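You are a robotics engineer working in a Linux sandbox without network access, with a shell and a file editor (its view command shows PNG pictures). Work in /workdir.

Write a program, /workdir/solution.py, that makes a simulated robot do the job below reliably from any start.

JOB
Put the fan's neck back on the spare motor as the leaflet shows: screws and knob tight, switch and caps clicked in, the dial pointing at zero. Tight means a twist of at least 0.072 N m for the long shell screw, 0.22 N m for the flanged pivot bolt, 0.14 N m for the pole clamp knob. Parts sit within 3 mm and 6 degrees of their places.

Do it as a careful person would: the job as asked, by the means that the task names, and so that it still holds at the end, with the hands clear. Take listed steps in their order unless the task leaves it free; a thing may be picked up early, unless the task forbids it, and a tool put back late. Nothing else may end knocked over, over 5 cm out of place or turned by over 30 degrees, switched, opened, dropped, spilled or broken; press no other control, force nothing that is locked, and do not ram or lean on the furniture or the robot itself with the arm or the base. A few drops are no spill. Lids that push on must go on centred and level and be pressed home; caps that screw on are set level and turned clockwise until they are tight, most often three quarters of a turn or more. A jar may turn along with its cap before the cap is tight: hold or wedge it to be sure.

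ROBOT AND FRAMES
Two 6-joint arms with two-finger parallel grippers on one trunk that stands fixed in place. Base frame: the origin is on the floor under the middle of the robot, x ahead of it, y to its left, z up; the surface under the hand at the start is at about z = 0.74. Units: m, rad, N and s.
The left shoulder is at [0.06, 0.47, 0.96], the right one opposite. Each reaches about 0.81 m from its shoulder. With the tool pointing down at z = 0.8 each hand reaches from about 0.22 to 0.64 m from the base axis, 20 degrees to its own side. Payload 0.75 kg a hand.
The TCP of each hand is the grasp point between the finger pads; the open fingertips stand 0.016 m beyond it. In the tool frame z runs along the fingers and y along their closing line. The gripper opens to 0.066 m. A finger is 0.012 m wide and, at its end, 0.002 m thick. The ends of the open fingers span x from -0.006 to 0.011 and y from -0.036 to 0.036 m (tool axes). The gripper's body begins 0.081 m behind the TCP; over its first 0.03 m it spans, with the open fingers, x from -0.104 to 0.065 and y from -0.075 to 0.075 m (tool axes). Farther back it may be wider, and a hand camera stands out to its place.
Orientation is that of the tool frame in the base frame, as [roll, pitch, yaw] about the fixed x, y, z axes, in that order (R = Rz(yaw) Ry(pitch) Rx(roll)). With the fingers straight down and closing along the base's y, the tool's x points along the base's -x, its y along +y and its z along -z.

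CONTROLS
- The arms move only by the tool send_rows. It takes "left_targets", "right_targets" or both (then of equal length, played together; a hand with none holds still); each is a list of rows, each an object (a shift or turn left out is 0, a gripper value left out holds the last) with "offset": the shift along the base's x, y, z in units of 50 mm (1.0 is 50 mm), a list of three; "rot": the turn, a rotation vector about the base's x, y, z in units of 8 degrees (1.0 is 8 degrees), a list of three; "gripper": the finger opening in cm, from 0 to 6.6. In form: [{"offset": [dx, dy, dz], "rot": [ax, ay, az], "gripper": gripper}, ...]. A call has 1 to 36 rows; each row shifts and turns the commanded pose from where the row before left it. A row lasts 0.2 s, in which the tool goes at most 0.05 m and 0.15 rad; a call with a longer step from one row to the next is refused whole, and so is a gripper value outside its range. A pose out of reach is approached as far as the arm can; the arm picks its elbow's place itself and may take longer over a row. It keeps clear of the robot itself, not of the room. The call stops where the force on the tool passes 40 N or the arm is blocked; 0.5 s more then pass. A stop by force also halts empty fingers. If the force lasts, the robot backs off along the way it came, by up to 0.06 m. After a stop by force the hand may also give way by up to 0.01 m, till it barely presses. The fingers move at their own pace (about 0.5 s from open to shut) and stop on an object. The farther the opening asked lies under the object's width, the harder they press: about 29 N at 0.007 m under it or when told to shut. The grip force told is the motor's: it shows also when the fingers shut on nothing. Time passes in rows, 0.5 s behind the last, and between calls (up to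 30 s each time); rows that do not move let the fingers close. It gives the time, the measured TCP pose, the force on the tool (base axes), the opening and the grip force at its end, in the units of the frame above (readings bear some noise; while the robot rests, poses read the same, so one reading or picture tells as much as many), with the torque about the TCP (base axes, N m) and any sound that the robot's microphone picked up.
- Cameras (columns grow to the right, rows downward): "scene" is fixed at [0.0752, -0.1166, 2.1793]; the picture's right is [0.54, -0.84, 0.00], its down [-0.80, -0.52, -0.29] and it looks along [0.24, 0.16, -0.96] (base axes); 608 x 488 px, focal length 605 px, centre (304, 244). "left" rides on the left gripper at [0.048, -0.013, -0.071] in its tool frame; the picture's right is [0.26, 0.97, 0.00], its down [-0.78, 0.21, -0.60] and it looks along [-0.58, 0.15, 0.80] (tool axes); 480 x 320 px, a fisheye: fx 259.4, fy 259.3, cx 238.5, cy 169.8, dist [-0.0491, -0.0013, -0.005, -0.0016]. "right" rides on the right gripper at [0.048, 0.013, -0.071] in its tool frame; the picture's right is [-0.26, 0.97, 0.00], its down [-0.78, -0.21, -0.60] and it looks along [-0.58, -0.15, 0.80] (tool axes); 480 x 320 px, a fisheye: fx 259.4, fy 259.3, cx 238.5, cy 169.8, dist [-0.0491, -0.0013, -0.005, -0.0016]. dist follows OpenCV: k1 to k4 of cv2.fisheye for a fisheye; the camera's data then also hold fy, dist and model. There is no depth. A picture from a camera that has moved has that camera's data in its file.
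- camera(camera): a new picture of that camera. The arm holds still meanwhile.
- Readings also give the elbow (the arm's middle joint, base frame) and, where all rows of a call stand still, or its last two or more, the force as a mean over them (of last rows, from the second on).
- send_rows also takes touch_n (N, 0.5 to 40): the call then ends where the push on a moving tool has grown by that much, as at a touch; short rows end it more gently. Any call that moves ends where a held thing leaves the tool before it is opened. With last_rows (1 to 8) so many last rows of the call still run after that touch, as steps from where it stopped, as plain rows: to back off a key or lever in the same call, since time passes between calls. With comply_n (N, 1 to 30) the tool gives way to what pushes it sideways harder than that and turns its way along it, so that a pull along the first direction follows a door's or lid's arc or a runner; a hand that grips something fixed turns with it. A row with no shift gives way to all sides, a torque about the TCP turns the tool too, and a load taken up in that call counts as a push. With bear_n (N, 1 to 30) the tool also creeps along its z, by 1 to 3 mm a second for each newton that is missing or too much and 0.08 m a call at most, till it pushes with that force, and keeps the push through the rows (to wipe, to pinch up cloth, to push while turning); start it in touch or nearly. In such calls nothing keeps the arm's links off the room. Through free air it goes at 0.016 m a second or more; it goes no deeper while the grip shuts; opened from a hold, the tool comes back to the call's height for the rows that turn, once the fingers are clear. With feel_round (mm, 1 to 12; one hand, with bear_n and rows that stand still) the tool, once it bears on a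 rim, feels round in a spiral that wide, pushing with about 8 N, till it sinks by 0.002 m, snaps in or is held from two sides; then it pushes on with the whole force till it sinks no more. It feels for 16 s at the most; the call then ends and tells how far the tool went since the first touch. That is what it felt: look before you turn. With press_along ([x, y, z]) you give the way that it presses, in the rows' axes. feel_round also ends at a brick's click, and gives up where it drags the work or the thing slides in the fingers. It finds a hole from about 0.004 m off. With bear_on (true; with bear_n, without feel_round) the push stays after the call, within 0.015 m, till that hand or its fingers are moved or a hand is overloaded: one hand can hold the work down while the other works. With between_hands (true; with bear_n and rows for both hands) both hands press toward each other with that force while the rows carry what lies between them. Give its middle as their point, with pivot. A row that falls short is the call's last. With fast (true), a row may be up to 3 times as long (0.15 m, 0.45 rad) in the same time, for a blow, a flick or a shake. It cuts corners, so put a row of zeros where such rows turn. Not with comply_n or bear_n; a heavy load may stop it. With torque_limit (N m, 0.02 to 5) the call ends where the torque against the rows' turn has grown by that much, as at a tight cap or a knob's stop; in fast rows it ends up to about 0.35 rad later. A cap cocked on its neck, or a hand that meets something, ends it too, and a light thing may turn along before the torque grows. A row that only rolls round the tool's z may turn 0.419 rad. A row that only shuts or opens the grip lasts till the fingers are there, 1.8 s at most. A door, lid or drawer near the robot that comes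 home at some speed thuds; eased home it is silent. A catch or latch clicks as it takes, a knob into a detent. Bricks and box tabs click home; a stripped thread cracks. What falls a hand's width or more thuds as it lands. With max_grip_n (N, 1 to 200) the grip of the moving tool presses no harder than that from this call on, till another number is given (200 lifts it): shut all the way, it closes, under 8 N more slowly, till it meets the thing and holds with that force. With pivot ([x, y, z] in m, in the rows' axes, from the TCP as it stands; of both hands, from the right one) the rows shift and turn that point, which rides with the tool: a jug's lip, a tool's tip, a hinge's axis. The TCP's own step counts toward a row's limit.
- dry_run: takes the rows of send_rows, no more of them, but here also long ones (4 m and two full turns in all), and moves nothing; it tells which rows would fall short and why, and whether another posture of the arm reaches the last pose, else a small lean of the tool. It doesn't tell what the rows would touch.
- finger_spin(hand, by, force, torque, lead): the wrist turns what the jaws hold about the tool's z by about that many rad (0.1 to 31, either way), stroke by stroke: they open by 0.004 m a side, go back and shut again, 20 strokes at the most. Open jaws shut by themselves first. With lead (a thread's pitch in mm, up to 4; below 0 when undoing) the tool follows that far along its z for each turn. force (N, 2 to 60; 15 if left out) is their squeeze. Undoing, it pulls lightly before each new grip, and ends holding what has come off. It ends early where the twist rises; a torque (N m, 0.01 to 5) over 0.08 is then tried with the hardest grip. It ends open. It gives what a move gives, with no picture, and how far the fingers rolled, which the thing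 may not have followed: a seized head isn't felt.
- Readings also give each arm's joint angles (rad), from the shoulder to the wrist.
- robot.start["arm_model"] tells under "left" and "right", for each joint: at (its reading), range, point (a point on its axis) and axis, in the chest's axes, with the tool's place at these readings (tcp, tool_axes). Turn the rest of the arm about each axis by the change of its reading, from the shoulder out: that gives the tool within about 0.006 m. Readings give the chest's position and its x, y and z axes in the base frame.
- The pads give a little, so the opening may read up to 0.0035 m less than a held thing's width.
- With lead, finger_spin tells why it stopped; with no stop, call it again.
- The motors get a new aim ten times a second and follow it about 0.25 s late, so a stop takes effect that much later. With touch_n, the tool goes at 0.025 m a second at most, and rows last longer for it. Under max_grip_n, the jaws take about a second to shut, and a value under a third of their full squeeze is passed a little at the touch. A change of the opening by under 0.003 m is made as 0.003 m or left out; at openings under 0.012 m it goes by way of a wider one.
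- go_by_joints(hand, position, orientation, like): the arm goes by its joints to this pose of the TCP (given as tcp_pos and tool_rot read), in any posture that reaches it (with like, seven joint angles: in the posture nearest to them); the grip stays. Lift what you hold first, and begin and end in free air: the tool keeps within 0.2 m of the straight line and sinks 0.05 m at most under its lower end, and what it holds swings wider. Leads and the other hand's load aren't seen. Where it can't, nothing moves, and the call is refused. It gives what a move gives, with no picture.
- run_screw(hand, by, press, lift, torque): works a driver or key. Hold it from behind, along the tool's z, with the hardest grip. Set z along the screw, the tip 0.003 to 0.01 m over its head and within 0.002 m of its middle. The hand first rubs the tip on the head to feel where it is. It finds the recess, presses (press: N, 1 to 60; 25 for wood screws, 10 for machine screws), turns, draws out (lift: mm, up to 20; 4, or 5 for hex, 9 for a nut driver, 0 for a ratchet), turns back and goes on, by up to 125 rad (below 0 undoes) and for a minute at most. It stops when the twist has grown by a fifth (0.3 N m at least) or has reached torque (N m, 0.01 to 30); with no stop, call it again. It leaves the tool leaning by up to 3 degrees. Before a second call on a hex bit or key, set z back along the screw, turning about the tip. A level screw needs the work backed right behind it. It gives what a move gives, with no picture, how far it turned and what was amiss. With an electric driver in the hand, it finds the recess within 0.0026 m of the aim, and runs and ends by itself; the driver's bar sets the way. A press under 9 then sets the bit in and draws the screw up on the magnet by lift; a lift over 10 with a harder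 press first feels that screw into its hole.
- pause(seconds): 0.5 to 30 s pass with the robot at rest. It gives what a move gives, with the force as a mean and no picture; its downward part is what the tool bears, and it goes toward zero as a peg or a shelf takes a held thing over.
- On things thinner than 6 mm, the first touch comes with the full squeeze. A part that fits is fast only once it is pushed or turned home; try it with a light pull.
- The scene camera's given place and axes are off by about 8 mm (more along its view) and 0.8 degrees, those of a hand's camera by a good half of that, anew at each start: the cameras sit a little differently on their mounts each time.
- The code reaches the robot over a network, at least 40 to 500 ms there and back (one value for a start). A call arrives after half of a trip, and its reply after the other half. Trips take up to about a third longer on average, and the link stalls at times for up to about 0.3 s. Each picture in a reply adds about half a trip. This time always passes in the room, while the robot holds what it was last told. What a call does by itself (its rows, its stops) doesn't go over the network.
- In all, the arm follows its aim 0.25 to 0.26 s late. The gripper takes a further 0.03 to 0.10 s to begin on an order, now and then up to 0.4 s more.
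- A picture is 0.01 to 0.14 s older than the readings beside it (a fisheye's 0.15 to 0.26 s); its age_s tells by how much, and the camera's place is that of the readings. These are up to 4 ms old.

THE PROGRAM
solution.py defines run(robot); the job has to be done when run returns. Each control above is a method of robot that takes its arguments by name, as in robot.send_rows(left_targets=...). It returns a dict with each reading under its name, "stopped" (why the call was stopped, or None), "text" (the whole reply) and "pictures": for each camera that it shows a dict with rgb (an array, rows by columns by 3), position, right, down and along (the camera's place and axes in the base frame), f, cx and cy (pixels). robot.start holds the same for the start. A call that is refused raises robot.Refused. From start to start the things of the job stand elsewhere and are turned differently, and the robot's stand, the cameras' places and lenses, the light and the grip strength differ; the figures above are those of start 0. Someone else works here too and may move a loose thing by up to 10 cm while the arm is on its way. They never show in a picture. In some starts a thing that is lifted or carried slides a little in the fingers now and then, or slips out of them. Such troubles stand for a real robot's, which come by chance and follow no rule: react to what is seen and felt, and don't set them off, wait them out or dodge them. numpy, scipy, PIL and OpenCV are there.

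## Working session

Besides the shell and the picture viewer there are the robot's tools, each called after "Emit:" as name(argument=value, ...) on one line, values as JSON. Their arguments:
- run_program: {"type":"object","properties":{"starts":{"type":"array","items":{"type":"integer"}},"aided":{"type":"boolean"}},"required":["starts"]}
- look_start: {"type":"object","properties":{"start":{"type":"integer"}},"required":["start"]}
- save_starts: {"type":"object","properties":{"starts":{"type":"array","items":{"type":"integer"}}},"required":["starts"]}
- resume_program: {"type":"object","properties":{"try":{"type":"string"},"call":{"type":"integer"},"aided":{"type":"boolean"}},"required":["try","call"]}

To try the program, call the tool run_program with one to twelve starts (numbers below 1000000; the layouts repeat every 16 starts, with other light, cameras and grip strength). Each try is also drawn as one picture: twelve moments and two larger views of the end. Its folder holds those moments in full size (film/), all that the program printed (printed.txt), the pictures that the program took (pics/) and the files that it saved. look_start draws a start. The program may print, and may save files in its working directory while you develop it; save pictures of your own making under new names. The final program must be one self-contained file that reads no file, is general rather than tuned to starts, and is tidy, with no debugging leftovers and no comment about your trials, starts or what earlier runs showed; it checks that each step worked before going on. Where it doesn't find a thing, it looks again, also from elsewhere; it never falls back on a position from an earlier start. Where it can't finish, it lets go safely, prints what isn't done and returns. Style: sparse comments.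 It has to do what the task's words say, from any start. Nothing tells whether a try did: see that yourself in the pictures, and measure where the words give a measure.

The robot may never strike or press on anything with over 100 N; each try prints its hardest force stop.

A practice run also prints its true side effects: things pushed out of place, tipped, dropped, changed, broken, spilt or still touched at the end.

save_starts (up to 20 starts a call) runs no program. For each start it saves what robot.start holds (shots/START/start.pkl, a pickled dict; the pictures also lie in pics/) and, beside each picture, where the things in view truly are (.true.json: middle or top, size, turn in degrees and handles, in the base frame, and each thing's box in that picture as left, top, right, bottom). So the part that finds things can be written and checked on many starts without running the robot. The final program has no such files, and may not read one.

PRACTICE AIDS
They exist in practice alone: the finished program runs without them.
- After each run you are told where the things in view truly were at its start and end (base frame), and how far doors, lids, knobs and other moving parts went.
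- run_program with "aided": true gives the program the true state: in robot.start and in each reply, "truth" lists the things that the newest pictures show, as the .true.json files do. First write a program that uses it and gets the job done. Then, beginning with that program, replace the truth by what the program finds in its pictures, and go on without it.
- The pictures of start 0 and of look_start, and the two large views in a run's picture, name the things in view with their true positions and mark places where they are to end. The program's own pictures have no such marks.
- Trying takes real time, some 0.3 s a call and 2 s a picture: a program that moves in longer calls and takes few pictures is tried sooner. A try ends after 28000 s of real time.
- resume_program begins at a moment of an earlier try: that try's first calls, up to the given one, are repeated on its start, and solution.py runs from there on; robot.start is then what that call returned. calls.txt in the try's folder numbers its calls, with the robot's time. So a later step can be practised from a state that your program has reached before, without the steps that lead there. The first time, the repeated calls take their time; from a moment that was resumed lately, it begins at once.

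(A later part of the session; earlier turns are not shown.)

```bash
cd /workdir; cat src/g_hands.py src/j_job.py
```

```text
# ---------------------------------------------------------------- taking and setting down

EMPTY = 0.2 * MM


def peck(misses):
    """How far aside to aim after so many misses."""
    return turn(EZ, 137.5 * misses)[:3, 0] * 0.6 * MM * max(misses % 16 - 2, 0) ** 0.5


def shank_merits(picture, poses):
    """How well a screw's shank lies on edges and ends where they end, for a stack of its poses in the camera's frame."""
    tip, axis = poses[:, None, :3, 3], poses[:, None, :3, 2]
    across, arc = unit(np.cross(tip, axis)) * 2.4 * MM, np.linspace(0, np.pi, 12)[:, None]
    shank, strengths, lengths = tip + axis * np.linspace(0, 34, 40)[:, None] * MM, [], []
    for points in (shank + across, shank - across, tip + across * np.cos(arc) + np.cross(across, axis) * np.sin(arc)):
        uv = picture.project(points)
        steps = np.diff(uv, axis=1)
        strengths.append(sum(picture.support(uv[:, 1:] - steps / 2, steps[..., ::-1] * [1, -1], blur) / 255 for blur in (0, 1)))
        lengths.append(np.linalg.norm(steps, axis=-1))
    usual = (strengths[0] + strengths[1])[:, 15:].mean(1).max() / 2 + 1e-3
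    return sum(weight * ((strength / usual - 0.45) * length).sum(1) for strength, length, weight in zip(strengths, lengths, (1, 1, 2)))


class Hands(Room):
    """Looks, takes parts and sets them down."""

    def parked(self, arm):
        return arm.nominal_joints(pose([0.3, arm.shoulder[1], TABLE + 0.27]) @ DOWN)

    def go(self, arm, T, opening=None):
        for other in self.arms:
            if other is not arm and other.held is None:
                self.park(other)
        q = arm.joints(T)
        if not arm.allows(q):
            raise Trouble("that lies out of reach")
        self.travel(arm, q, opening)

    def park(self, arm):
        if np.abs(arm.q - self.parked(arm))[:3].max() > 0.1:
            self.travel(arm, np.r_[self.parked(arm)[:5], np.clip(arm.q[5], -0.5, 0.5)])

    def sight_bench(self, picture):
        arm = picture.arm
        arm.place(picture)
        search = WIDE_SEARCH if len(arm.sightings) < 10 else {}
        return arm.learn(picture, self.bench.T, arm.compare(picture, self.bench.shape, self.bench.T, self.things(self.bench), **search))

    def look(self, arm):
        picture = arm.picture()
        if arm.held is not None:
            picture.blockers.append((arm.held.shape, inv(arm.eye(None)) @ arm.grasp))
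        self.sight_bench(picture)
        return picture

    def refine(self, part, pictures, mm, degrees, blurs=(2, 1)):
        fit = Fit(part.shape, part.T, part.doubt(part.T, mm, degrees, rolled=10), pictures, self.things(part), blurs)
        note("refine", part, pictures, fit)
        if fit.count > 20 and fit.score > 0.25:
            part.T = fit.T
        return fit

    def check_grasp(self, arm, picture, *guesses):
        """Measures how the held part sits in the fingers. It may have slid there, a big part farther than a small one."""
        def fitted(grasp, blurs, mm, degrees):
            return Fit(part.shape, tool @ grasp, part.doubt(grasp, mm, degrees, PAD), [picture], self.things(), blurs)

        def merit(fit):
            between_pads = part.shape.distance(apply(inv(fit.T) @ tool, pads)).min(1).max() < 1.5 * MM
            return (fit.score - 0.1) * min(fit.count, 1.2 * usual) ** 0.5 * between_pads

        part, tool, slide = arm.held, arm.true(picture.q), min(arm.width / (10 * MM), 2.5)
        pads = np.array([HAND[:18:2, :3] + EY * side * arm.width / 2 for side in (1, -1)])
        picture.blockers.pop()
        fit = fitted(arm.grasp, (2, 1), (0.3 * slide + 0.1, 0.25, 0.3 * slide + 0.1), (1.2, 2.5, 1.5))
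        usual = max(fit.count, 40)
        far = [shift(z=z * slide) @ about(PAD, EY * a * DEG) @ arm.grasp for z, a in ((-2.4, 0), (2.4, 0), (4.8, 0), (0, -18), (0, 18))]
        for grasps, odds in () if part.slender else (((arm.grasp, *guesses), 1.2), (far, 1.4)):
            slid = max((fitted(grasp, (3, 2, 1), (slide - 0.3, 0.3, slide - 0.3), (1.7 * slide, 10, 2.5)) for grasp in grasps), key=merit)
            if merit(slid) > odds * merit(fit) + 0.5:
                fit = slid
        note("grasp", part, [picture], fit, tool @ arm.grasp)
        if fit.count > 15 and fit.score > 0.2:
            arm.grasp = inv(tool) @ fit.T
        elif arm.width < EMPTY:
            raise Trouble(f"the {part.name} isn't in the fingers")
        picture.blockers.append((part.shape, inv(arm.eye(None)) @ arm.grasp))

    def check_screw(self, arm):
        """Measures how a held screw hangs, from either side of where the hand is, since the hole below would pass for its tip."""
        part, here, pictures = arm.held, arm.tool, []
        for side in (1, -1):
            arm.glide(here @ shift(y=13 * side), rest=1)
            pictures.append(self.look(arm))
        pitches, yaws = (a.ravel() * DEG for a in np.meshgrid(np.arange(-40, 40.1, 0.5), np.arange(-4, 4.1, 0.4)))
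        grasps = pose(PAD) @ spun(0, yaws) @ spun(1, pitches) @ pose(-PAD) @ arm.grasp
        merits = sum(shank_merits(picture, inv(arm.eye(None)) @ grasps) for picture in pictures)
        grasp = grasps[(merits - 2 * np.log1p((pitches / (5 * DEG)) ** 2)).argmax()]
        riding = [copy.copy(picture) for picture in pictures]
        for picture in riding:
            picture.T, picture.blockers = arm.eye(arm.q), picture.blockers[:2]
        fit = Fit(part.shape, arm.tool @ grasp, part.doubt(grasp, 0.3, (0.5, 0.7, 1.5), PAD), riding, [], (), (2, 1.5))
        note("grasp", part, riding, fit, arm.tool @ arm.grasp, "merit %.0f" % merits.max())
        arm.grasp = inv(arm.tool) @ fit.T
        return pictures

    def seat_of(self, key):
        seat = SEATS[key]
        return self.parts.get(seat.base, self.bench).T @ seat.T

    def check_seat(self, arm, key):
        """Measures afresh what the hand holds and the shell that bears a part's seat."""
        if arm.held is not None and arm.held.slender:
            pictures = self.check_screw(arm)
        else:
            pictures = [self.look(arm)]
            if arm.held is not None:
                self.check_grasp(arm, *pictures)
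        if SEATS[key].base:
            shell, level = self.parts[SEATS[key].base], self.seat_of(SEATS[key].base)
            shell.T = level @ exp(log(inv(level) @ shell.T) * [1, 1, 0.5, 0.5, 0.5, 1])
            self.refine(shell, pictures, (0.4, 0.7, 0.2), 0.3)
        return pictures

    def hover(self, arm, T, opening, least=25 * MM):
        """The lowest pose over T from which the hand can travel; where straight up lies out of reach, the shoulder alone lifts it."""
        heights = least + np.arange(0, 60, 5) * MM
        q = arm.joints(np.array([lifted(T, height) for height in heights]))
        q = np.where(arm.allows(q)[:, None], q, arm.joints(T) - np.outer(heights / REACH, np.eye(6)[1]))
        above = arm.true(q[self.clearance(arm, q, opening, self.things(), arm.load, 18 * MM).argmax()])
        return above if apply(T, PAD)[2] > TABLE + 62 * MM or self.in_hole(arm, T) else self.aslant(arm, T, opening, above)

    def in_hole(self, arm, T):
        return arm.held is not None and self.distance(apply(T, arm.load), [(self.bench.shape, self.bench.T)]).min() < -3 * MM

    def aslant(self, arm, T, opening, above):
        """Where something overhangs the way from T to a pose above and on upward, the end of a better way."""
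        def spare(end):
            q = arm.joints(np.array([between(T, end, share) for share in np.linspace(0, 1, 21)]))
            reached, q = arm.allows(q[-1]), np.vstack([q, q[-1] + np.linspace(0.02, 0.12, 6)[:, None] * RISE])
            return self.clearance(arm, q, opening, self.things(), arm.load, 18 * MM) - (arm.stretch(q) > REACH) - ~reached

        def worth(end):
            room = spare(end)
            return np.minimum(room - 5 * MM, 0).sum() + room[20:].min() / 2 - norm((end - T)[:3, 3]) / 30

        room = spare(above)
        if (room > np.minimum(np.maximum.accumulate(room), np.repeat([4, 10], [21, 6]) * MM) - 1 * MM).all():
            return above
        ways = itertools.product((30, 45, 65), (25, 45, 70), range(0, 360, 30))
        return max([above, *(pose(turn(EZ, yaw)[:3, :3] @ [aside, 0, up] * MM) @ T for up, aside, yaw in ways)], key=worth)

    def stance(self, point, tip=TIP, hover=30 * MM, arms=None, roll=0.0):
        """The arm and the pose with which a tip of the tool reaches a point most upright."""
        aslant = pose(R=rot(np.cross(unit(tip + EZ * self.busy.links[2]), EZ))) @ pose(-tip)
        for lean in np.arange(0, 30, 0.5):
            for arm in sorted(arms or self.arms, key=lambda arm: norm(point - arm.shoulder)):
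                T = pose(point) @ turn(EZ, heading(point - arm.shoulder)) @ turn(EY, -lean) @ DOWN @ spun(2, roll) @ aslant
                if arm.stretch(arm.joints(lifted(T, hover))) < REACH - 3 * MM:
                    return arm, T
        raise Trouble("that lies out of reach")

    def roomiest(self, arm, T, least, most, things, enough=2 * MM):
        """The widest opening for which the fingers have room."""
        openings = np.minimum(np.linspace(most, least, 7), WIDEST)
        return openings[self.clearance(arm, np.tile(arm.joints(T), (7, 1)), openings, things, enough=enough).round(4).argmax()]

    def come_down(self, arm, T, above, point=PAD, opening=None, within=0.45 * MM):
        """Stops a height over T, from where a dip takes a point of the tool to its place."""
        q = arm.joints(T)
        before = arm.true(q + np.eye(6)[1] * above / arm.jacobian(q, point)[2, 1])
        if arm.height(before) > 12 * MM:
            arm.glide(lifted(before, 8 * MM), 12 * MM, opening=opening)
        if opening is not None or norm(apply(before - arm.tool, point)) > 2.5 * MM:
            arm.glide(before, 3 * MM, opening=opening)
        arm.settle(T, point, within)
        note("settled", arm, T, point)

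    def edge_in(self, arm, T, opening, things):
        """Where the way down to T is narrow, goes most of it in small, exact steps."""
        way = np.array([between(arm.tool, T, share) for share in np.linspace(0, 1, 4 + int(arm.height(T) / (6 * MM)))])[1:-2]
        narrow = self.clearance(arm, arm.joints(way), opening, things) < 2 * MM
        for step in way[max(narrow.argmax() - 1, 0):] if narrow.any() else ():
            arm.glide(step, 12 * MM, opening=opening)
            arm.trim(step)
            note("gripped", arm, step, PAD)
            if arm.height(step) > 4 * MM:
                raise Trouble("something is in the hand's way")

    def take(self, part, take):
        """Measures a loose part from close by and picks it up."""
        arm, before, width = take.arm, part.T, part.widths[take.grip]
        above = self.hover(arm, lifted(take.tool, 10 * MM), min(take.opening + 4 * MM, WIDEST), 20 * MM)
        self.go(arm, above, self.roomiest(arm, above, take.opening, WIDEST, self.things(), 15 * MM))
        if self.refine(part, [self.look(arm)], (1.5, 1.5, 0.5), (0.7, 0.7, 3)).score < 0.19:
            raise Trouble(f"the {part.name} isn't where it was")
        T = part.T @ inv(before) @ take.tool
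        if 4 < part.fold < ROUND or not arm.allows(arm.joints(T)):
            T = pose(apply(T, PAD) - apply(take.tool, PAD)) @ take.tool
        opening = self.roomiest(arm, T, take.opening - 2 * MM, take.opening + 9 * MM, self.things(part))
        part.fumbles.append(T)
        self.edge_in(arm, T, opening, self.things(part))
        self.come_down(arm, T, 5 * MM, opening=opening, within=0.7 * MM)
        arm.dip(T)
        arm.grip(0)
        note("gripped", arm, T, PAD)
        if arm.width < 0.5 * width - 4 * MM or arm.width > take.opening:
            raise Trouble(f"the {part.name} isn't in the fingers")
        lying = inv(arm.tool) @ part.T
        grip = max(part.turns @ part.grips[take.grip], key=lambda grip: np.trace(lying @ grip))
        arm.held, arm.grasp, arm.span = part, pose((apply(lying @ grip, PAD) - PAD) * [1, 0, 1]) @ inv(grip), arm.width
        if self.in_hole(arm, arm.tool):
            arm.draw_out(18 * MM, 3 * MM)
        arm.glide(self.hover(arm, lifted(T, arm.height(T)), width, 30 * MM - arm.height(T)), 10 * MM, rest=1)
        self.check_grasp(arm, self.look(arm), lying)
        part.fumbles.clear()

    def placing(self, arm, poses, lead, costs=0, leans=(2, 4, 6)):
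        """The handiest of some poses for the held part, or None. At need it leans about its point `lead`, as if turned in the fingers."""
        for lean, rise in ((0, 1), (0, 4), *((lean, 4) for lean in leans)):
            tools = np.concatenate([poses @ inv(arm.grasp) @ about(apply(arm.grasp, lead), EY * way * lean * DEG) for way in (1, -1)])
            cost = self.effort(arm, lifted(tools, rise * MM), arm.width + 4 * MM, self.things(), 35).reshape(2, -1) + costs
            if np.isfinite(cost).any():
                return tools[(cost.ravel() + 0.05 * np.abs(arm.joints(tools)[:, 5] - arm.q[5])).argmin()] @ arm.grasp
        return None

    def sink(self, arm, depth, point=PAD, pace=4 * MM):
        """Lowers the tool straight by a depth, or till it bears."""
        T = lifted(arm.tool, -depth)
        for _ in range(20):
            left = arm.height(T)
            if left < 4 * MM or arm.bears():
                break
            arm.glide(lifted(T, max(left - pace, 2 * MM)), 2 * MM, free=False)
            note("sink", arm, T, PAD)
        return arm.dip(T, point, 2)

    def press(self, arm, force, point):
        """Bears straight down through a point of the tool till a click or a force, then eases off."""
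        aim = arm.aim
        with contextlib.suppress(Trouble):
            for _ in range(8):
                missing = force - arm.force[2]
                if missing < 1.5 or arm.clicked:
                    break
                arm.play([arm.aim - arm.jacobian(arm.q, point)[2] * min(0.8 * missing, 10) / STIFFNESS])
                note("press", arm, arm.tool, PAD)
            arm.play([aim])

    def withdraw(self, arm):
        """Stops bearing, opens the jaws a little, lifts them clear and opens them as far as there is room."""
        if arm.bears():
            arm.nudge(np.zeros(6), relax=True)
        T, things = arm.tool, self.things()
        if arm.held is not None:
            arm.held.T, arm.held = T @ arm.grasp, None
        with contextlib.suppress(Trouble):
            arm.grip(self.roomiest(arm, T, arm.width + 6 * MM, arm.width + 14 * MM, things))
        above = self.hover(arm, T, WIDEST, 25 * MM)
        arm.glide(above, 8 * MM)
        arm.grip(self.roomiest(arm, above, arm.width, WIDEST, self.things(), 10 * MM))

    def set_down(self, arm, stops):
        """Sets the held part down at the best of the stops, and makes sure of how it lies."""
        part, (poses, _, remaining) = arm.held, stops
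        costs = np.repeat(np.minimum(remaining, 30), part.fold)
        goal = self.placing(arm, np.concatenate(poses), part.shape.middle, costs, (4, 8, 15, 25, 40, 60))
        T = self.stance(poses[0, 0, :3, 3], arms=[arm])[1] if goal is None else goal @ inv(arm.grasp)
        jaws = HAND[:, :3] + HAND[:, 3:4] * EY * arm.width
        T = lifted(T, TABLE - min(apply(T @ arm.grasp, part.points)[:, 2].min(), apply(T, jaws)[:, 2].min()))
        self.go(arm, self.hover(arm, T, arm.width))
        self.come_down(arm, T, 5 * MM, within=3 * MM)
        arm.dip(lifted(T, -1 * MM), ticks=2)
        self.withdraw(arm)
        part.T = part.settled(part.T, TABLE)
        if self.refine(part, [self.look(arm)], (2, 2, 0.1), (0.1, 0.1, 5)).score < 0.25:
            raise Trouble(f"the {part.name} doesn't lie as it was set down")


# ---------------------------------------------------------------- the job

PUSH = 32
TIGHTENED_AFTER = dict(screw2=("screw1", "screw2"), bolt=("bolt",))


def washer_shows(T, picture):
    """Whether a picture shows the red washer where the flange of a bolt at T would cover it."""
    X = apply(inv(picture.T) @ T, np.vstack([circle(radius, 25.3)[:, :3] for radius in (6, 7.5, 9)]))
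    red, green, _ = cv2.remap(picture.rgb, picture.project(X)[None].astype("f4"), None, cv2.INTER_LINEAR)[0].T
    return np.mean((red > 1.6 * green) & ~picture.hidden(X, [])) > 0.08


class Job(Driving):
    def insert(self, arm, key, goal):
        """Sets the held part into its seat, feeling round for it where it doesn't go in; tells whether it did."""
        part, seat = arm.held, SEATS[key]
        spin = max(part.turns, key=lambda spin: np.trace(inv(goal) @ self.seat_of(key) @ spin))
        self.go(arm, self.hover(arm, goal @ inv(arm.grasp), arm.width, seat.entry - seat.drop + 18 * MM))
        arm.clicked = False
        for tries in range(12):
            self.check_seat(arm, key)
            aside = 3 * peck(tries + 1) if seat.blind else peck(part.misses)
            goal = self.placing(arm, pose(aside + EZ * seat.drop) @ self.seat_of(key) @ spin[None], seat.lead)
            if goal is None:
                break
            T, lead = lifted(goal, -seat.drop) @ inv(arm.grasp), apply(arm.grasp, seat.lead)
            self.come_down(arm, lifted(T, seat.entry), 4 * MM, lead)
            note("picture", arm)
            arm.dip(lifted(T, seat.entry - 2.5 * MM), lead, 2)
            self.sink(arm, arm.height(T, lead) - (seat.drop or -1.5 * MM), lead)
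            note("inserted", arm, T, lead)
            if arm.clicked or arm.height(T, lead) < seat.inside:
                if seat.push:
                    self.press(arm, PUSH, lead)
                    note("inserted", arm, T, lead)
                if seat.shallow and not arm.clicked:
                    break
                self.withdraw(arm)
                part.T, part.wound = self.seat_of(key) @ spin, 0
                return True
            part.misses += 1
            arm.glide(lifted(T, seat.entry + (8 + 6 * part.slender) * MM))
        arm.glide(self.hover(arm, arm.tool, arm.width, 10 * MM))
        return False

    def press_home(self, key):
        """Presses on a part's top with the fingertips; tells whether it clicked."""
        height, opening = SEATS[key].push
        arm, T = self.stance(apply(self.seat_of(key), EZ * height))
        self.go(arm, self.hover(arm, T, opening), opening)
        self.come_down(arm, T, 8 * MM, TIP, within=1 * MM)
        arm.clicked = False
        self.sink(arm, 10 * MM, TIP)
        self.press(arm, PUSH, TIP)
        note("inserted", arm, T, TIP)
        self.withdraw(arm)
        return arm.clicked

    def astray(self, part, T, pictures, guesses):
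        """The best fit of a part that may be off a pose; the more guesses, the farther off it is sought."""
        middle, size = apply(T, part.shape.middle), part.shape.radius / 12
        starts = [T, *(pose(size * (d[:3] * [1, 1, 0.5] + EZ)) @ about(middle, d[3:] * 10 * DEG) @ T for d in DRAWS[1:guesses])]
        fits = [Fit(part.shape, start, part.doubt(start, 3, 6), pictures, self.things(part), (3, 2, 1)) for start in starts]
        return max(fits, key=lambda fit: fit.score * fit.count ** 0.3)

    def seated(self, arm, key):
        """Looks whether a part sits in its place, in doubt from other sides too; if not, its pose is what the pictures show."""
        part, seat, pictures = self.parts[key], SEATS[key], [self.look(arm)]
        T = lifted(part.T, seat.thread.proud(part.wound) if seat.thread else 0)
        for again, least in ((True, 0.3), (False, 0.2)):
            home = Fit(part.shape, T, part.doubt(T, (0.6, 0.6, 0.6 + 2 * bool(seat.thread)), 1), pictures, self.things(part), (3, 2, 1))
            astray = self.astray(part, T, pictures, 1 if again or seat.thread else 24)
            note("refine", part, pictures, home)
            note("refine", part, pictures, astray)
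            near = norm(apply(astray.T - T, part.shape.middle)) < 2.5 * MM and angle(astray.T[:3, 2], T[:3, 2]) < 5
            good = home.score > max(least, 0.75 * astray.score) or near and astray.score > least
            good = good and not (key == "bolt" and washer_shows(home.T, pictures[0]))
            if good or not again:
                part.T = home.T if good else astray.T
                part.sure = astray.score > 0.35 and (part.shape.radius > 28 * MM or not part.fumbles)
                return good
            top = np.r_[apply(T, part.shape.middle)[:2], apply(T, part.points)[:, 2].max() + 15 * MM]
            pictures += self.tour(top[None], np.ones(1), 2, 0.12)

    def confirm(self, arm, key):
        self.parts[key].fitted = self.seated(arm, key) and (not SEATS[key].push or self.press_home(key))
        return self.parts[key].fitted

    def seats(self, key):
        return lifted(self.seat_of(key), SEATS[key].drop) @ self.parts[key].turns

    def advance(self, key):
        """Moves a part one leg toward its seat; tells whether it is in there now."""
        part, seat = self.parts[key], SEATS[key]
        if part.fitted:
            return True
        if part.T is None:
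            self.regain(part)
        take, stops = self.route(part, self.seats(key))
        note("route", part, take, stops)
        if not np.isfinite(take.cost):
            return self.make_room(key)
        self.take(part, take)
        goal = None if stops else self.placing(take.arm, self.seats(key), seat.lead)
        if goal is None or not self.insert(take.arm, key, goal):
            self.set_down(take.arm, stops or self.stops(part, self.seats(key), self.things()))
            if goal is not None and part.deceptive:
                self.regain(part)
            return False
        part.fitted, part.presses = take.arm.clicked, part.presses + bool(seat.push)
        return part.fitted or part.presses > 3 or self.confirm(take.arm, key)

    def move_aside(self, key, obstacles=()):
        part = self.parts[key]
        take = self.snatch(part, self.things(part))
        note("route", part, take, True)
        if not np.isfinite(take.cost):
            return self.make_room(key)
        things = [*self.things(), *obstacles]
        self.take(part, take)
        poses, there, _ = self.stops(part, part.T[None], things, (0.3, 0.38, -0.25))
        self.set_down(take.arm, (poses, there, 3 * (poses[:, 0, 2, 2] != part.stays[0][2, 2])))
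        return True

    def make_room(self, key):
        """Moves the loose part aside that lies nearest to one which can't be taken."""
        part = self.parts[key]
        gaps = {k: self.distance(apply(part.T, part.points), [(p.shape, p.T)]).min() for k, p in self.parts.items()
                if p is not part and p.T is not None and not p.fitted and k not in SCREW_HOLES}
        for other in sorted(gaps, key=gaps.get):
            if gaps[other] < FAR and np.isfinite(self.snatch(self.parts[other], self.things(self.parts[other])).cost):
                self.persist(other, self.move_aside)
                return False
        raise Trouble(f"there is no way to take the {part.name}")

    def clear_cradle(self):
        """Moves the parts aside that the shells would come to stand over."""
        lower = self.seat_of("lower")
        shells = [(self.parts["lower"].shape, lower), (self.parts["upper"].shape, lower @ SEATS["upper"].T)]
        fixed = self.things(*self.parts.values())
        for key, part in self.parts.items():
            if part.T is None or part.fitted or key in ("lower", *SCREW_HOLES):
                continue
            if self.distance(apply(part.T, part.points), shells, 0.13).min() < 0.12:
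                later = self.snatch(part, fixed + shells[:1 + (SEATS[key].base != "lower")], 4)
                if later.cost > self.snatch(part, fixed, 4).cost + 2:
                    self.persist(key, functools.partial(self.move_aside, obstacles=shells))

    def free_hand(self, arm, seats):
        """Sets down what a hand still holds after a mishap, unless it may have caught hold of something else; tells whether it did."""
        if arm.held is not None:
            arm.grip(0)
            alone = self.distance(apply(arm.tool, TIP), self.things()) > 12 * MM
            if arm.width > EMPTY and (alone or abs(arm.width - arm.span) < 2.5 * MM):
                arm.glide(self.hover(arm, arm.tool, arm.width, 10 * MM))
                self.check_grasp(arm, self.look(arm))
                self.set_down(arm, self.stops(arm.held, seats, self.things()))
                return True
        self.withdraw(arm)
        return False

    def retrieve_driver(self):
        """Finds the dropped screwdriver and stands it in its block again."""
        driver, homes = self.driver, self.bench.T @ DRIVER_HOLE @ self.driver.turns
        for arm in self.arms:
            if arm.held is not None or arm is self.busy:
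                self.free_hand(arm, homes)
        self.regain(driver)
        for _ in range(5):
            if angle(driver.T[:3, 2], EZ) < 15:
                self.dropped = False
                return
            take, stops = self.route(driver, homes)
            note("route", driver, take, stops)
            if np.isfinite(take.cost):
                self.take(driver, take)
                goal = None if stops else self.placing(take.arm, homes, EZ * COLLAR)
                if goal is None:
                    self.set_down(take.arm, stops or self.stops(driver, homes, self.things()))
                else:
                    self.sheathe_driver(take.arm, driver.facing(homes[0], goal))
        raise Trouble("the screwdriver has dropped")

    def recover(self, key):
        """Frees the hands after a mishap, and finds the part again."""
        part, arm = self.parts[key], self.busy
        holders = [arm for arm in self.arms if arm.held is self.driver]
        self.dropped |= bool(holders) and all(arm.width < EMPTY for arm in holders)
        if self.dropped:
            return self.retrieve_driver()
        if holders:
            if holders == [arm]:
                arm.rise(12 * MM)
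            return
        if self.free_hand(arm, self.seats(key)) or part.fitted:
            return
        part.sure, seat = False, self.seat_of(key)
        if part.T is not None and norm(apply(part.T - seat, part.shape.middle)[:2]) < max(8 * MM, part.shape.radius / 3):
            part.T = max(seat @ part.turns, key=lambda T: np.trace(inv(T) @ part.T))
            self.confirm(arm, key)
        if not (part.fitted or part.sure):
            self.regain(part)

    def persist(self, key, step):
        """Repeats a step till it tells that it is done, recovering from mishaps between."""
        mishaps, troubled = [], False
        note("key", key)
        for _ in range(12):
            try:
                if troubled:
                    self.recover(key)
                troubled = False
                if step(key):
                    return
            except (Trouble, self.robot.Refused) as trouble:
                note("TROUBLE", trouble)
                mishaps.append(trouble)
                troubled = True
                if len(mishaps) > 4:
                    break
        raise Trouble(mishaps[-1] if mishaps else f"the {self.parts[key].name} doesn't go into its place")

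    def mount(self, key):
        return self.advance(key) and (not SEATS[key].thread or self.twirl(key))

    def fit_part(self, key):
        if key == "lower":
            self.clear_cradle()
        self.persist(key, self.mount)
        if not self.parts[key].fitted:
            raise Trouble(f"the {self.parts[key].name} sits in its place but doesn't click")
        for fastener in TIGHTENED_AFTER.get(key, ()):
            note("snapshot", "drive_" + fastener)
            self.persist(fastener, self.drive)
        self.persist(key, lambda _: self.stow_driver())

    def clear_hands(self):
        """Puts away whatever the hands hold, and takes them clear of the work."""
        with contextlib.suppress(Trouble, self.robot.Refused):
            self.stow_driver()
        for arm in sorted(self.arms, key=lambda arm: arm is not self.busy):
            self.busy = arm
            with contextlib.suppress(Trouble, self.robot.Refused):
                if arm.held is not None:
                    self.set_down(arm, self.stops(arm.held, arm.held.T[None], self.things()))
            with contextlib.suppress(Trouble, self.robot.Refused):
                self.park(arm)


def run(robot):
    job, steps = Job(robot), list(SEATS)
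    try:
        job.survey()
        while steps:
            job.fit_part(steps[0])
            steps.pop(0)
        print("The neck is on the motor.")
    except (Trouble, robot.Refused) as trouble:
        print(f"Stopped: {trouble}. Not done: {', '.join(job.parts[key].name for key in steps)}.")
    job.clear_hands()
```

```bash
cd /workdir; cat src/c_vision.py src/e_parts.py
```

```text
# ---------------------------------------------------------------- pictures

GAMMA = 2.2
BINS = 8
DRAWS = np.random.default_rng(0).standard_normal((1500, 6))
DRAWS[0] = 0
WIDE_SEARCH = dict(blurs=(8, 4, 2, 1), reaches=(5, 3, 2, 1.5))


def frame_of(data):
    U, _, V = np.linalg.svd(np.array([data["right"], data["down"], data["along"]]).T)
    return pose(data["position"], U @ V)


class Picture:
    """A fisheye picture. T is the camera's pose; blockers are shapes that ride with it."""

    def __init__(self, data):
        self.rgb = np.ascontiguousarray(data["rgb"])
        self.f, self.c, self.k = np.array([data["f"], data["fy"]]), np.array([data["cx"], data["cy"]]), data["dist"]
        self.T = frame_of(data)
        self.light = cv2.GaussianBlur(cv2.LUT(self.rgb, (np.arange(256, dtype="f4") / 255) ** GAMMA), (0, 0), 0.6)
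        self.size = np.array(self.rgb.shape[1::-1])
        self.blockers, self.maps = [], {}

    def stretch(self, theta):
        u, k = np.minimum(theta, 1.35) ** 2, self.k
        return 1 + u * (k[0] + u * (k[1] + u * (k[2] + u * k[3])))

    def project(self, X):
        r = np.hypot(X[..., 0], X[..., 1]) + 1e-12
        theta = np.arctan2(r, X[..., 2])
        return X[..., :2] * (theta * self.stretch(theta) / r)[..., None] * self.f + self.c

    def rays(self, uv):
        m = (np.asarray(uv, float) - self.c) / self.f
        theta = r = np.linalg.norm(m, axis=-1, keepdims=True) + 1e-12
        for _ in range(10):
            theta = r / self.stretch(theta)
        return np.concatenate([m / r * np.sin(theta), np.cos(theta)], -1)

    def inside(self, uv, margin=3):
        return ((uv > margin) & (uv < self.size - 1 - margin)).all(-1) & (((uv - self.c) ** 2).sum(-1) < self.f[0] ** 2)

    def flow(self, X):
        """How the pixels of points move with a twist given in the camera's frame."""
        G = np.stack([self.project(X + e * 1e-6) - self.project(X - e * 1e-6) for e in np.eye(3)], -1) / 2e-6
        return np.concatenate([G, np.cross(X[:, None], G)], -1)

    def edge_map(self, blur):
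        """Edge strength, 0 to 255, for each direction of the gradient."""
        if 0 not in self.maps:
            image = cv2.GaussianBlur(self.rgb.astype("f4"), (0, 0), 0.7)
            gx, gy = cv2.Scharr(image, -1, 1, 0, scale=1 / 32), cv2.Scharr(image, -1, 0, 1, scale=1 / 32)
            ones = np.ones((1, 3), "f4")
            power, phase = cv2.cartToPolar(cv2.transform(gx * gx - gy * gy, ones), cv2.transform(2 * gx * gy, ones))
            strength = power / (power + 20 + 0.7 * cv2.blur(power, (7, 7)))
            turns = np.arange(BINS, dtype="f4") * np.float32(2 * np.pi / BINS)
            self.maps[0] = np.array([(255 * strength * np.maximum(0, np.cos(phase - a)) ** 2).astype("u1") for a in turns])
        if blur not in self.maps:
            disc = cv2.getStructuringElement(cv2.MORPH_ELLIPSE, (2 * blur + 1,) * 2)
            self.maps[blur] = np.array([cv2.GaussianBlur(cv2.dilate(m, disc), (0, 0), 0.8 * blur) for m in self.maps[0]])
        return self.maps[blur]

    def support(self, uv, normals, blur):
        """Edge strength under pixels (..., n, 2) whose edges have the given normals (n, 2)."""
        bins = np.round(np.arctan2(normals[..., 1], normals[..., 0]) * BINS / np.pi).astype(np.int32) % BINS
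        u, v = (np.clip(uv[..., i] + 0.5, 0, self.size[i] - 1).astype(np.int32) for i in (0, 1))
        return self.edge_map(blur).take((bins * self.size[1] + v) * self.size[0] + u)

    def match(self, uv, normals, reach):
        """The offset of the likeliest edge along each normal, and how clear it is."""
        offsets = np.arange(-reach - 1, reach + 1.01, 0.5)
        along = normals[:, None, ::-1] * [1, -1]
        line_ = uv[:, None] + offsets[:, None] * normals[:, None]
        a, b, c = (cv2.remap(self.light, (line_ + s * along).astype("f4"), None, cv2.INTER_CUBIC, borderMode=cv2.BORDER_REPLICATE)
                   for s in (-1, 0, 1))
        mean = (a + b + c) / 3
        change = mean[:, 2:] - mean[:, :-2]
        across, aside = np.linalg.norm(change, axis=-1), np.linalg.norm(c - a, axis=-1)[:, 2:-2] / 2
        shown = np.linalg.norm(change * (np.maximum(mean[:, 1:-1], 0) + 0.003) ** (1 / GAMMA - 1), axis=-1)[:, 1:-1] * 255 / GAMMA
        before, here, after = across[:, :-2], across[:, 1:-1], across[:, 2:]
        merit = ((here > before) & (here >= after) & (here > 2 * aside) & (shown > 3)) * np.sqrt(shown)
        best = np.arange(len(uv)), (merit * np.exp(-0.85 * (offsets[2:-2] / reach) ** 2)).argmax(1)
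        bend = np.minimum(before[best] - 2 * here[best] + after[best], -1e-7)
        clear = (merit[best] > 0) * shown[best] / (shown[best] + 10)
        return np.where(clear > 0, offsets[2:-2][best[1]] + 0.25 * (before[best] - after[best]) / bend, 0), clear

    def hidden(self, X, others):
        """Which points (camera frame) lie behind one of the others, given as (shape, pose in the room)."""
        depth, rays, out = np.linalg.norm(X, axis=1), unit(X), np.zeros(len(X), bool)
        for shape, C in self.blockers + [(s, inv(self.T) @ T) for s, T in others]:
            middle = apply(C, shape.middle)
            nearest = np.clip(rays @ middle, 0, depth)[:, None] * rays
            ids = np.flatnonzero(~out & (((nearest - middle) ** 2).sum(1) < shape.radius ** 2))
            if len(ids):
                out[ids] = shape.hit(inv(C)[:3, 3], rays[ids] @ C[:3, :3]) < depth[ids] - 0.5 * MM
        return out

    def depth_map(self, backdrops, others):
        """How far each pixel sees, or zero where it doesn't end on one of the backdrops."""
        u, v = np.meshgrid(*(np.arange(1.5, n, 4) for n in self.size))
        rays = self.rays(np.stack([u.ravel(), v.ravel()], 1))
        seen = [(s, inv(self.T) @ T) for s, T in backdrops + others] + self.blockers
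        depths = np.array([shape.hit(inv(C)[:3, 3], rays @ C[:3, :3]) for shape, C in seen], "f4")
        depth = depths[:len(backdrops)].min(0)
        depth = np.where(depth < depths.min(0) + 2 * MM, depth, 0).reshape(u.shape)
        depth = cv2.erode(depth, cv2.getStructuringElement(cv2.MORPH_CROSS, (3, 3)))
        return cv2.resize(depth, tuple(self.size.tolist()), interpolation=cv2.INTER_NEAREST)

    def pixels(self, points, depth):
        """Which points of the room show, their pixels as indices, and how far off they are."""
        X = apply(inv(self.T).astype("f4"), points.astype("f4"))
        far = np.sqrt((X * X).sum(1))
        ids = np.flatnonzero((far < 0.5) & (X[:, 2] > 0.5 * far))
        uv = self.project(X[ids])
        u, v = np.clip(uv + 0.5, 0, self.size - 1).astype(int).T
        shown = self.inside(uv) & (depth[v, u] > far[ids] - 6 * MM)
        return ids[shown], (v[shown], u[shown]), far[ids[shown]]

    def tints(self, bare):
        """For each pixel how unlike wood it is, how red and how bright, given pixels that mostly show the bare table."""
        r, g, b = cv2.split(cv2.GaussianBlur(GAMMA * np.log(self.rgb.astype("f4") + 4), (0, 0), 0.7))
        warm, blue, bright = (v - np.median(v[bare]) for v in (r - g, b - g, g))
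        grey, red = blue - 0.6 * warm, warm + 0.6 * blue
        return np.dstack([np.clip(np.maximum((grey - 0.08) / 0.4, (red - 0.07) / 0.2), 0, 1), red, bright])

    def visible(self, shape, T, others, apart=2.0):
        """Edge samples of a shape at pose T that this picture can show, some pixels apart."""
        C = inv(self.T) @ T
        eye = inv(C)[:3, 3]
        edges = shape.edges(eye)
        X = apply(C, edges[:, :3])
        uv = self.project(X)
        length = np.linalg.norm(self.project(X + edges[:, 3:] @ C[:3, :3].T * MM) - uv, axis=1)
        ids = np.flatnonzero((np.diff(np.floor(np.cumsum(np.r_[0, np.minimum(length / apart, 1)]))) > 0) & self.inside(uv))
        ids = ids[~self.hidden(X[ids], others)]
        if len(ids):
            ids = ids[shape.hit(eye, unit(edges[ids, :3] - eye)) > np.linalg.norm(X[ids], axis=1) - 0.1 * MM]
        return edges[ids]

    def trace(self, edges, T):
        """Pixels and normals of edge samples, and the pixels' flow with a twist in the shape's own frame."""
        C = inv(self.T) @ T
        X = apply(C, edges[:, :3])
        uv = self.project(X)
        tangents = unit(self.project(X + edges[:, 3:] @ C[:3, :3].T * 1e-5) - uv)
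        return uv, tangents[:, ::-1] * [1, -1], self.flow(X) @ adjoint(C)


class Fit:
    """Lays a shape on the edges in pictures, starting from pose T with covariance cov in the shape's frame."""

    def __init__(self, shape, T, cov, pictures, others, blurs=(1,), reaches=(3, 2, 1.5)):
        self.T, self.information, self.score, self.count = T, np.zeros((6, 6)), 0.0, 0
        values, vectors = np.linalg.eigh(cov)
        root = vectors * np.sqrt(np.maximum(values, 0))
        views = self.views(shape, pictures, others)
        for stage, blur in enumerate(blurs if views else ()):
            self.search(views, root * 0.45 ** stage, blur, 0.004 * (stage == 0))
        if views and max(np.abs(p.trace(e[:1], T)[0] - p.trace(e[:1], self.T)[0]).max() for p, e in views) > 3:
            views = self.views(shape, pictures, others)
        for reach in reaches if views else ():
            self.descend(views, reach, T, cov)

    def views(self, shape, pictures, others):
        found = [(p, p.visible(shape, self.T, others)) for p in pictures]
        return [(p, edges) for p, edges in found if len(edges) > 5]

    def search(self, views, root, blur, penalty):
        twists = (DRAWS @ root.T).astype("f4")
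        every = 1 + sum(len(edges) for _, edges in views) // 300
        total, count = 0, 0
        for picture, edges in views:
            uv, normals, flow = picture.trace(edges[::every], self.T)
            tried = (twists @ flow.reshape(-1, 6).T.astype("f4")).reshape(len(twists), -1, 2) + uv.astype("f4")
            total, count = total + picture.support(tried, normals, blur).sum(1), count + len(uv)
        self.T = self.T @ exp(twists[np.argmax(total / (255 * count) - penalty * (DRAWS ** 2).sum(1))].astype(float))

    def descend(self, views, reach, start, cov):
        rows = []
        for picture, edges in views:
            uv, normals, flow = picture.trace(edges, self.T)
            rows.append(np.c_[np.einsum("ni,nij->nj", normals, flow), np.stack(picture.match(uv, normals, reach), 1)])
        rows = np.vstack(rows)
        J, offset, clear = rows[:, :6], rows[:, 6], rows[:, 7]
        back, step = log(inv(self.T) @ start), np.zeros(6)
        for _ in range(4):
            weight = clear / (1 + ((offset - J @ step) / (0.3 * reach)) ** 2)
            self.information = J.T @ (J * weight[:, None])
            step = back + np.linalg.solve(np.eye(6) + cov @ self.information, cov @ J.T @ (weight * (offset - J @ back)))
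        self.T, self.count = self.T @ exp(step), len(rows)
        self.score = float(np.mean(clear * (np.abs(offset - J @ step) < 0.8)))


# ---------------------------------------------------------------- the parts

ROUND = 24
# Redness and brightness beside the table's wood.
BLACK, WHITE, GREY, STEEL, RED, BROWN, ORANGE = (0, -1.8), (0, 0.9), (0, 0.4), (0, 0), (0.85, -0.9), (0.35, -0.9), (0.35, -0.3)


def hand_points():
    """Points of the shut right hand: place, the way it goes as the jaws open, and the room that it needs."""
    rows = []
    for side, z in itertools.product((1, -1), (15.6, 12, 8, 3, -3, -10, -19, -30, -41)):
        s = (15.6 - z) / 56.6
        for x, y in itertools.product(np.linspace(-3.4 - 16 * s, 8.6 + 12.4 * s, 3), (5 * s, 2 + 19 * s)):
            rows.append((x, side * y, z, side, 0.6 + 4 * s))
    rows += [(x, side * y, -53, side, 6) for side in (1, -1) for x in (-22, 0, 23) for y in (5, 21)]
    rows += [(x, side * 15, -66, side, 12) for side in (1, -1) for x in (-12, 12)]
    rows += [(x, y, -86, 0, 15.5) for x in (-7, 7) for y in np.linspace(-65, 65, 9)]
    rows += [(x, y, z, 0, 20) for y in (-9, 9) for x, z in ((-93, -100), (-80, -116))]
    rows += [(-52, 0, -118, 0, 22), (-22, 0, -115, 0, 25), (-5, 0, -115, 0, 21), (54, 15, -80, 0, 14), (35, 8, -88, 0, 7)]
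    rows += [(0, 0, z, 0, 37) for z in (-152, -178)]
    return np.array(rows) * [MM, MM, MM, 0.5, MM]


HAND = hand_points()


def pinch(z, width, x=0.0, across=(0,), dislike=0.0, askew=0):
    """Places where the pads can close on a part: frame (closing along its y), width, a cost, and how far askew will do to fetch it."""
    return [(shift(x, 0, z) @ (turn(EZ, a) if np.isscalar(a) else a), width * MM, dislike, askew) for a in across]


class Thing:
    """A shape, and T, where it is believed to be."""

    def __init__(self, shape, T=None):
        self.shape, self.T, self.sure = shape, T, False


class Part(Thing):
    """A loose part, the ways it can rest and those it may be set down in.

    It fits again after 1 / fold of a turn about its z, and looks the same after that or after 1 / looks of a turn.
    In a deceptive one, one face may pass for another. A slender one is held so that the camera sees its tip, and needs a steady hand.
    """

    def __init__(self, name, shape, fold, colour, pinches, rests=(0,), stays=None, looks=None, deceptive=False, slender=False):
        super().__init__(shape)
        self.name, self.fold, self.colour, self.deceptive, self.slender = name, fold, colour, deceptive, slender
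        self.fitted, self.strayed, self.wound, self.misses, self.presses, self.fumbles = False, False, 0.0, 0, 0, []
        self.turns, self.alike = (spun(2, np.arange(n) * 2 * np.pi / n) for n in (fold, looks or fold))
        points = np.vstack([shape.edges(eye)[:, :3] for eye in (EX, EY, EX + EY, EX - EY)])
        self.points = points[np.unique((points / (0.13 * shape.radius)).round(), axis=0, return_index=True)[1]]
        leans = [[turn(EY, r) if np.isscalar(r) else r for r in ways] for ways in (rests, stays or rests[:1])]
        self.rests, self.stays = ([lifted(R, -(points @ R[2, :3]).min()) for R in ways] for ways in leans)
        grips = [(F @ turn(EZ, flip) @ turn(EY, tilt) @ DOWN @ pose(-PAD), *rest)
                 for F, *rest in pinches for flip in ((0, 180) if fold % 2 or F[2, 1] or F[0, 3] else (0,)) for tilt in np.arange(-180, 180, 7.5)]
        body = HAND[:, 4] * (HAND[:, 3] == 0)
        grips = [g for g in grips if (shape.distance(apply(g[0], HAND[:, :3] + HAND[:, 3:4] * EY * (g[1] + 2 * MM))) > body).all()]
        grips = [g for g in grips if not slender or inv(g[0])[0, 3] > 6 * MM]
        self.grips, self.widths, self.dislikes, self.askews = map(np.array, zip(*grips))

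    def facing(self, T, earlier):
        """Of the poses that look like T, the one that is most like an earlier one, above all in its x axis."""
        return max(T @ self.alike, key=lambda T: (T * earlier)[:3, :2].sum(0) @ (3, 1))

    def resting(self, T):
        """The rest that is nearest to a pose."""
        return max(np.concatenate([rest @ self.alike for rest in self.rests]), key=lambda rest: T[2, :3] @ rest[2, :3])

    def same_side_up(self, A, B):
        return ((self.resting(A) @ self.turns)[:, 2, :3] @ self.resting(B)[2, :3]).max() > 0.999

    def settled(self, T, floor):
        """The pose in which it comes to rest when let go at T."""
        rest = self.resting(T)
        R = T @ inv(rest)
        rest = turn(EZ, heading([R[0, 0] + R[1, 1], R[1, 0] - R[0, 1]])) @ rest
        return pose([*(apply(T, self.shape.middle) - apply(rest, self.shape.middle))[:2], floor]) @ rest

    def bite(self, tools, widths):
        """For some tool poses, how far from their tips both jaws still meet the part."""
        depths, shares = np.arange(1, 17, 1.5) * MM, np.array([[0.47, 0.4], [-0.47, -0.4]])
        tools = (inv(self.T) @ tools @ pose(TIP + PAD * EX))[:, None, None, None, :3]
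        points = tools[..., 3] + tools[..., 1] * (widths[:, None, None] * shares)[..., None, None] - tools[..., 2] * depths[:, None]
        return np.where(self.shape.distance(points) < 0, depths, 0.5 * MM).max((2, 3)).min(1)

    def misgivings(self, tools):
        """A cost for tool poses like those with which taking it has failed."""
        return sum(3 * np.exp(-(((tools - T)[:, :3] / [0.5, 0.5, 0.5, 10 * MM]) ** 2).sum((1, 2))) for T in self.fumbles)

    def doubt(self, T, mm, degrees, point=None, rolled=0):
        """Covariance in the part's frame, from deviations about its middle or a point, in the axes that T is given in."""
        A = adjoint(inv(T) @ pose(apply(T, self.shape.middle) if point is None else point))
        A[5] *= self.fold != ROUND
        return A @ spread(mm, degrees) @ A.T + spread(0, (0, 0, rolled * (4 < self.fold < ROUND)))


def make_parts():
    around, flat = np.arange(0, 180, 30), turn(EX, 90)
    screws = [Part(f"{side} shell screw", screw_shape(), ROUND, STEEL, pinch(42.5, 8.2) + pinch(42, 8.2, -2.9, dislike=2)
                   + pinch(24, 4.8, -1.2, dislike=1, askew=40), (87,), slender=True) for side in ("left", "right")]
    return dict(
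        ring=Part("tilt ring", ring_shape(), ROUND, BLACK, pinch(5, 37.4) + pinch(7, 37.4, dislike=0.3)),
        lower=Part("lower shell", lower_shape(), 1, WHITE, pinch(28, 38.6, -59), (0, 180)),
        switch=Part("switch", switch_shape(), 1, BROWN, pinch(18, 27.5, across=(0, 90))
                    + pinch(14, 27.5, across=(0, 90), dislike=0.5, askew=20), (0, 90), (0, -90), looks=4, deceptive=True),
        terminal=Part("terminal block", terminal_shape(), 2, ORANGE,
                      pinch(16, 13.4, askew=40) + pinch(16, 31.4, across=(90,)), (0, flat, 90)),
        capacitor=Part("capacitor", capacitor_shape(), 2, BLACK, pinch(21, 13.6, askew=40) + pinch(21, 31.7, across=(90,)), (0, flat)),
        sleeve=Part("pole sleeve", sleeve_shape(), ROUND, BLACK, pinch(0, 31.8, askew=40) + pinch(0, 52, 11, (flat,), 1, 10)
                    + pinch(-17, 31.8, dislike=1, askew=20) + pinch(17, 31.8, dislike=1, askew=20)
                    + pinch(-22, 7, 13.5, (90,), 3, 60) + pinch(22, 7, 13.5, (90,), 3, 60), (90, 0)),
        upper=Part("upper shell", upper_shape(), 1, WHITE, pinch(25, 14.4, -79.5, (90,))),
        screw1=screws[0],
        screw2=screws[1],
        washer=Part("washer", washer_shape(), ROUND, RED, pinch(3.6, 27.4) + pinch(5, 27.4, dislike=0.3) + pinch(6, 27.4, dislike=1)),
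        bolt=Part("pivot bolt", bolt_shape(), ROUND, STEEL, pinch(25, 20.8) + pinch(11, 4.6, dislike=1, askew=50)
                  + pinch(26.5, 8, -7, (turn(EY, 19) @ flat,), dislike=2, askew=20), (71, 180), (71, 90)),
        bush=Part("cord bush", bush_shape(), ROUND, BLACK, pinch(13, 15.8), (0, 90, 180), (0, 90)),
        cap=Part("pivot cap", cap_shape(), ROUND, GREY, pinch(8, 34.6)),
        knob=Part("clamp knob", knob_shape(), 8, BLACK, pinch(22, 29.6, across=(0, 15, 30), askew=20)
                  + pinch(18.5, 29.6, across=(0, 22), dislike=1), (51, 90, 0, 180, 148), (51, 86)),
        dial=Part("dial", dial_shape(), 1, BLACK, pinch(18, 6.4) + pinch(8, 34, across=around, dislike=4)),
    )


class Seat:
    """Where a part goes on its base part. Its point `lead` meets the rim `entry` millimetres higher, and is surely in below `inside`.

    It is let go `drop` above its place. `push` is the height of its top and the opening of the fingers that press on it.
    In a `shallow` seat a part only stays once it has clicked. One that hides its lead from the camera is fed in `blind`.
    """

    def __init__(self, base, T, entry, inside, lead=(0, 0, 0), drop=0.0, push=(), thread=None, shallow=False, blind=False):
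        self.base, self.T, self.push, self.thread, self.shallow, self.blind = base, T, [v * MM for v in push], thread, shallow, blind
        self.entry, self.inside, self.lead, self.drop = entry * MM, inside * MM, np.array(lead) * MM, drop * MM


class Thread:
    """The twist that a fastener needs, its pitch and turns, the height of its recess if any, and where the fingertips hold it."""

    def __init__(self, torque, pitch, turns, head, level, width, flanged=False):
        self.torque, self.turns, self.flanged = torque, turns, flanged
        self.pitch, self.head, self.level, self.opening = np.array([pitch, head, level, width + 8.5]) * MM

    def proud(self, wound):
        """How far it still stands out after some turns."""
        return max(self.turns - wound, 0) * self.pitch


# In the leaflet's order.
SEATS = dict(
    ring=Seat(None, shift(0, 0, 57.7), 21.5, 17),
    lower=Seat(None, shift(-71.7, 0, 46), 13, 10, (71.7, 0, 20.5)),
    switch=Seat("lower", shift(0, 0, 9.7) @ turn(EZ, -90), 5, 4.2, push=(27.7, 14)),
    terminal=Seat("lower", shift(26.5, 0, 9.7) @ turn(EZ, 90), 5, 2.5),
    capacitor=Seat("lower", shift(-26.5, 0, 9.7) @ turn(EZ, 90), 5, 2.5),
    sleeve=Seat("lower", shift(-77, 0, 29.6) @ turn(EY, 90), 16, 13, drop=5),
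    upper=Seat("lower", shift(0, 0, 30), 13, 10),
    screw1=Seat("upper", shift(0, 34.8, -10.8), 40.3, 20, drop=5, thread=Thread(0.072, 0.8, 6.1, 43.9, 41.8, 8.2)),
    screw2=Seat("upper", shift(0, -34.8, -10.8), 40.3, 20, drop=5, thread=Thread(0.072, 0.8, 6.1, 43.9, 41.8, 8.2)),
    washer=Seat(None, shift(0, 0, 75.9), 3.5, 2.3),
    bolt=Seat(None, shift(0, 0, 56.3), 23, 16, drop=12, thread=Thread(0.22, 0.9, 6.5, 29.3, 25.3, 9.2, flanged=True), blind=True),
    bush=Seat("upper", shift(30.3, 0, 30.1), 6.3, 4.2, push=(17.8, 8), shallow=True),
    cap=Seat(None, shift(0, 0, 75.2), 10, 7, push=(14, 12)),
    knob=Seat("upper", shift(-79.5, 0, 20), 11, 8, drop=5, thread=Thread(0.14, 1.1, 5, 0, 17.5, 31)),
    dial=Seat("upper", shift(0, 0, 30.5) @ turn(EZ, 90), 6.5, 6.5, push=(22.9, 0)),
)
```

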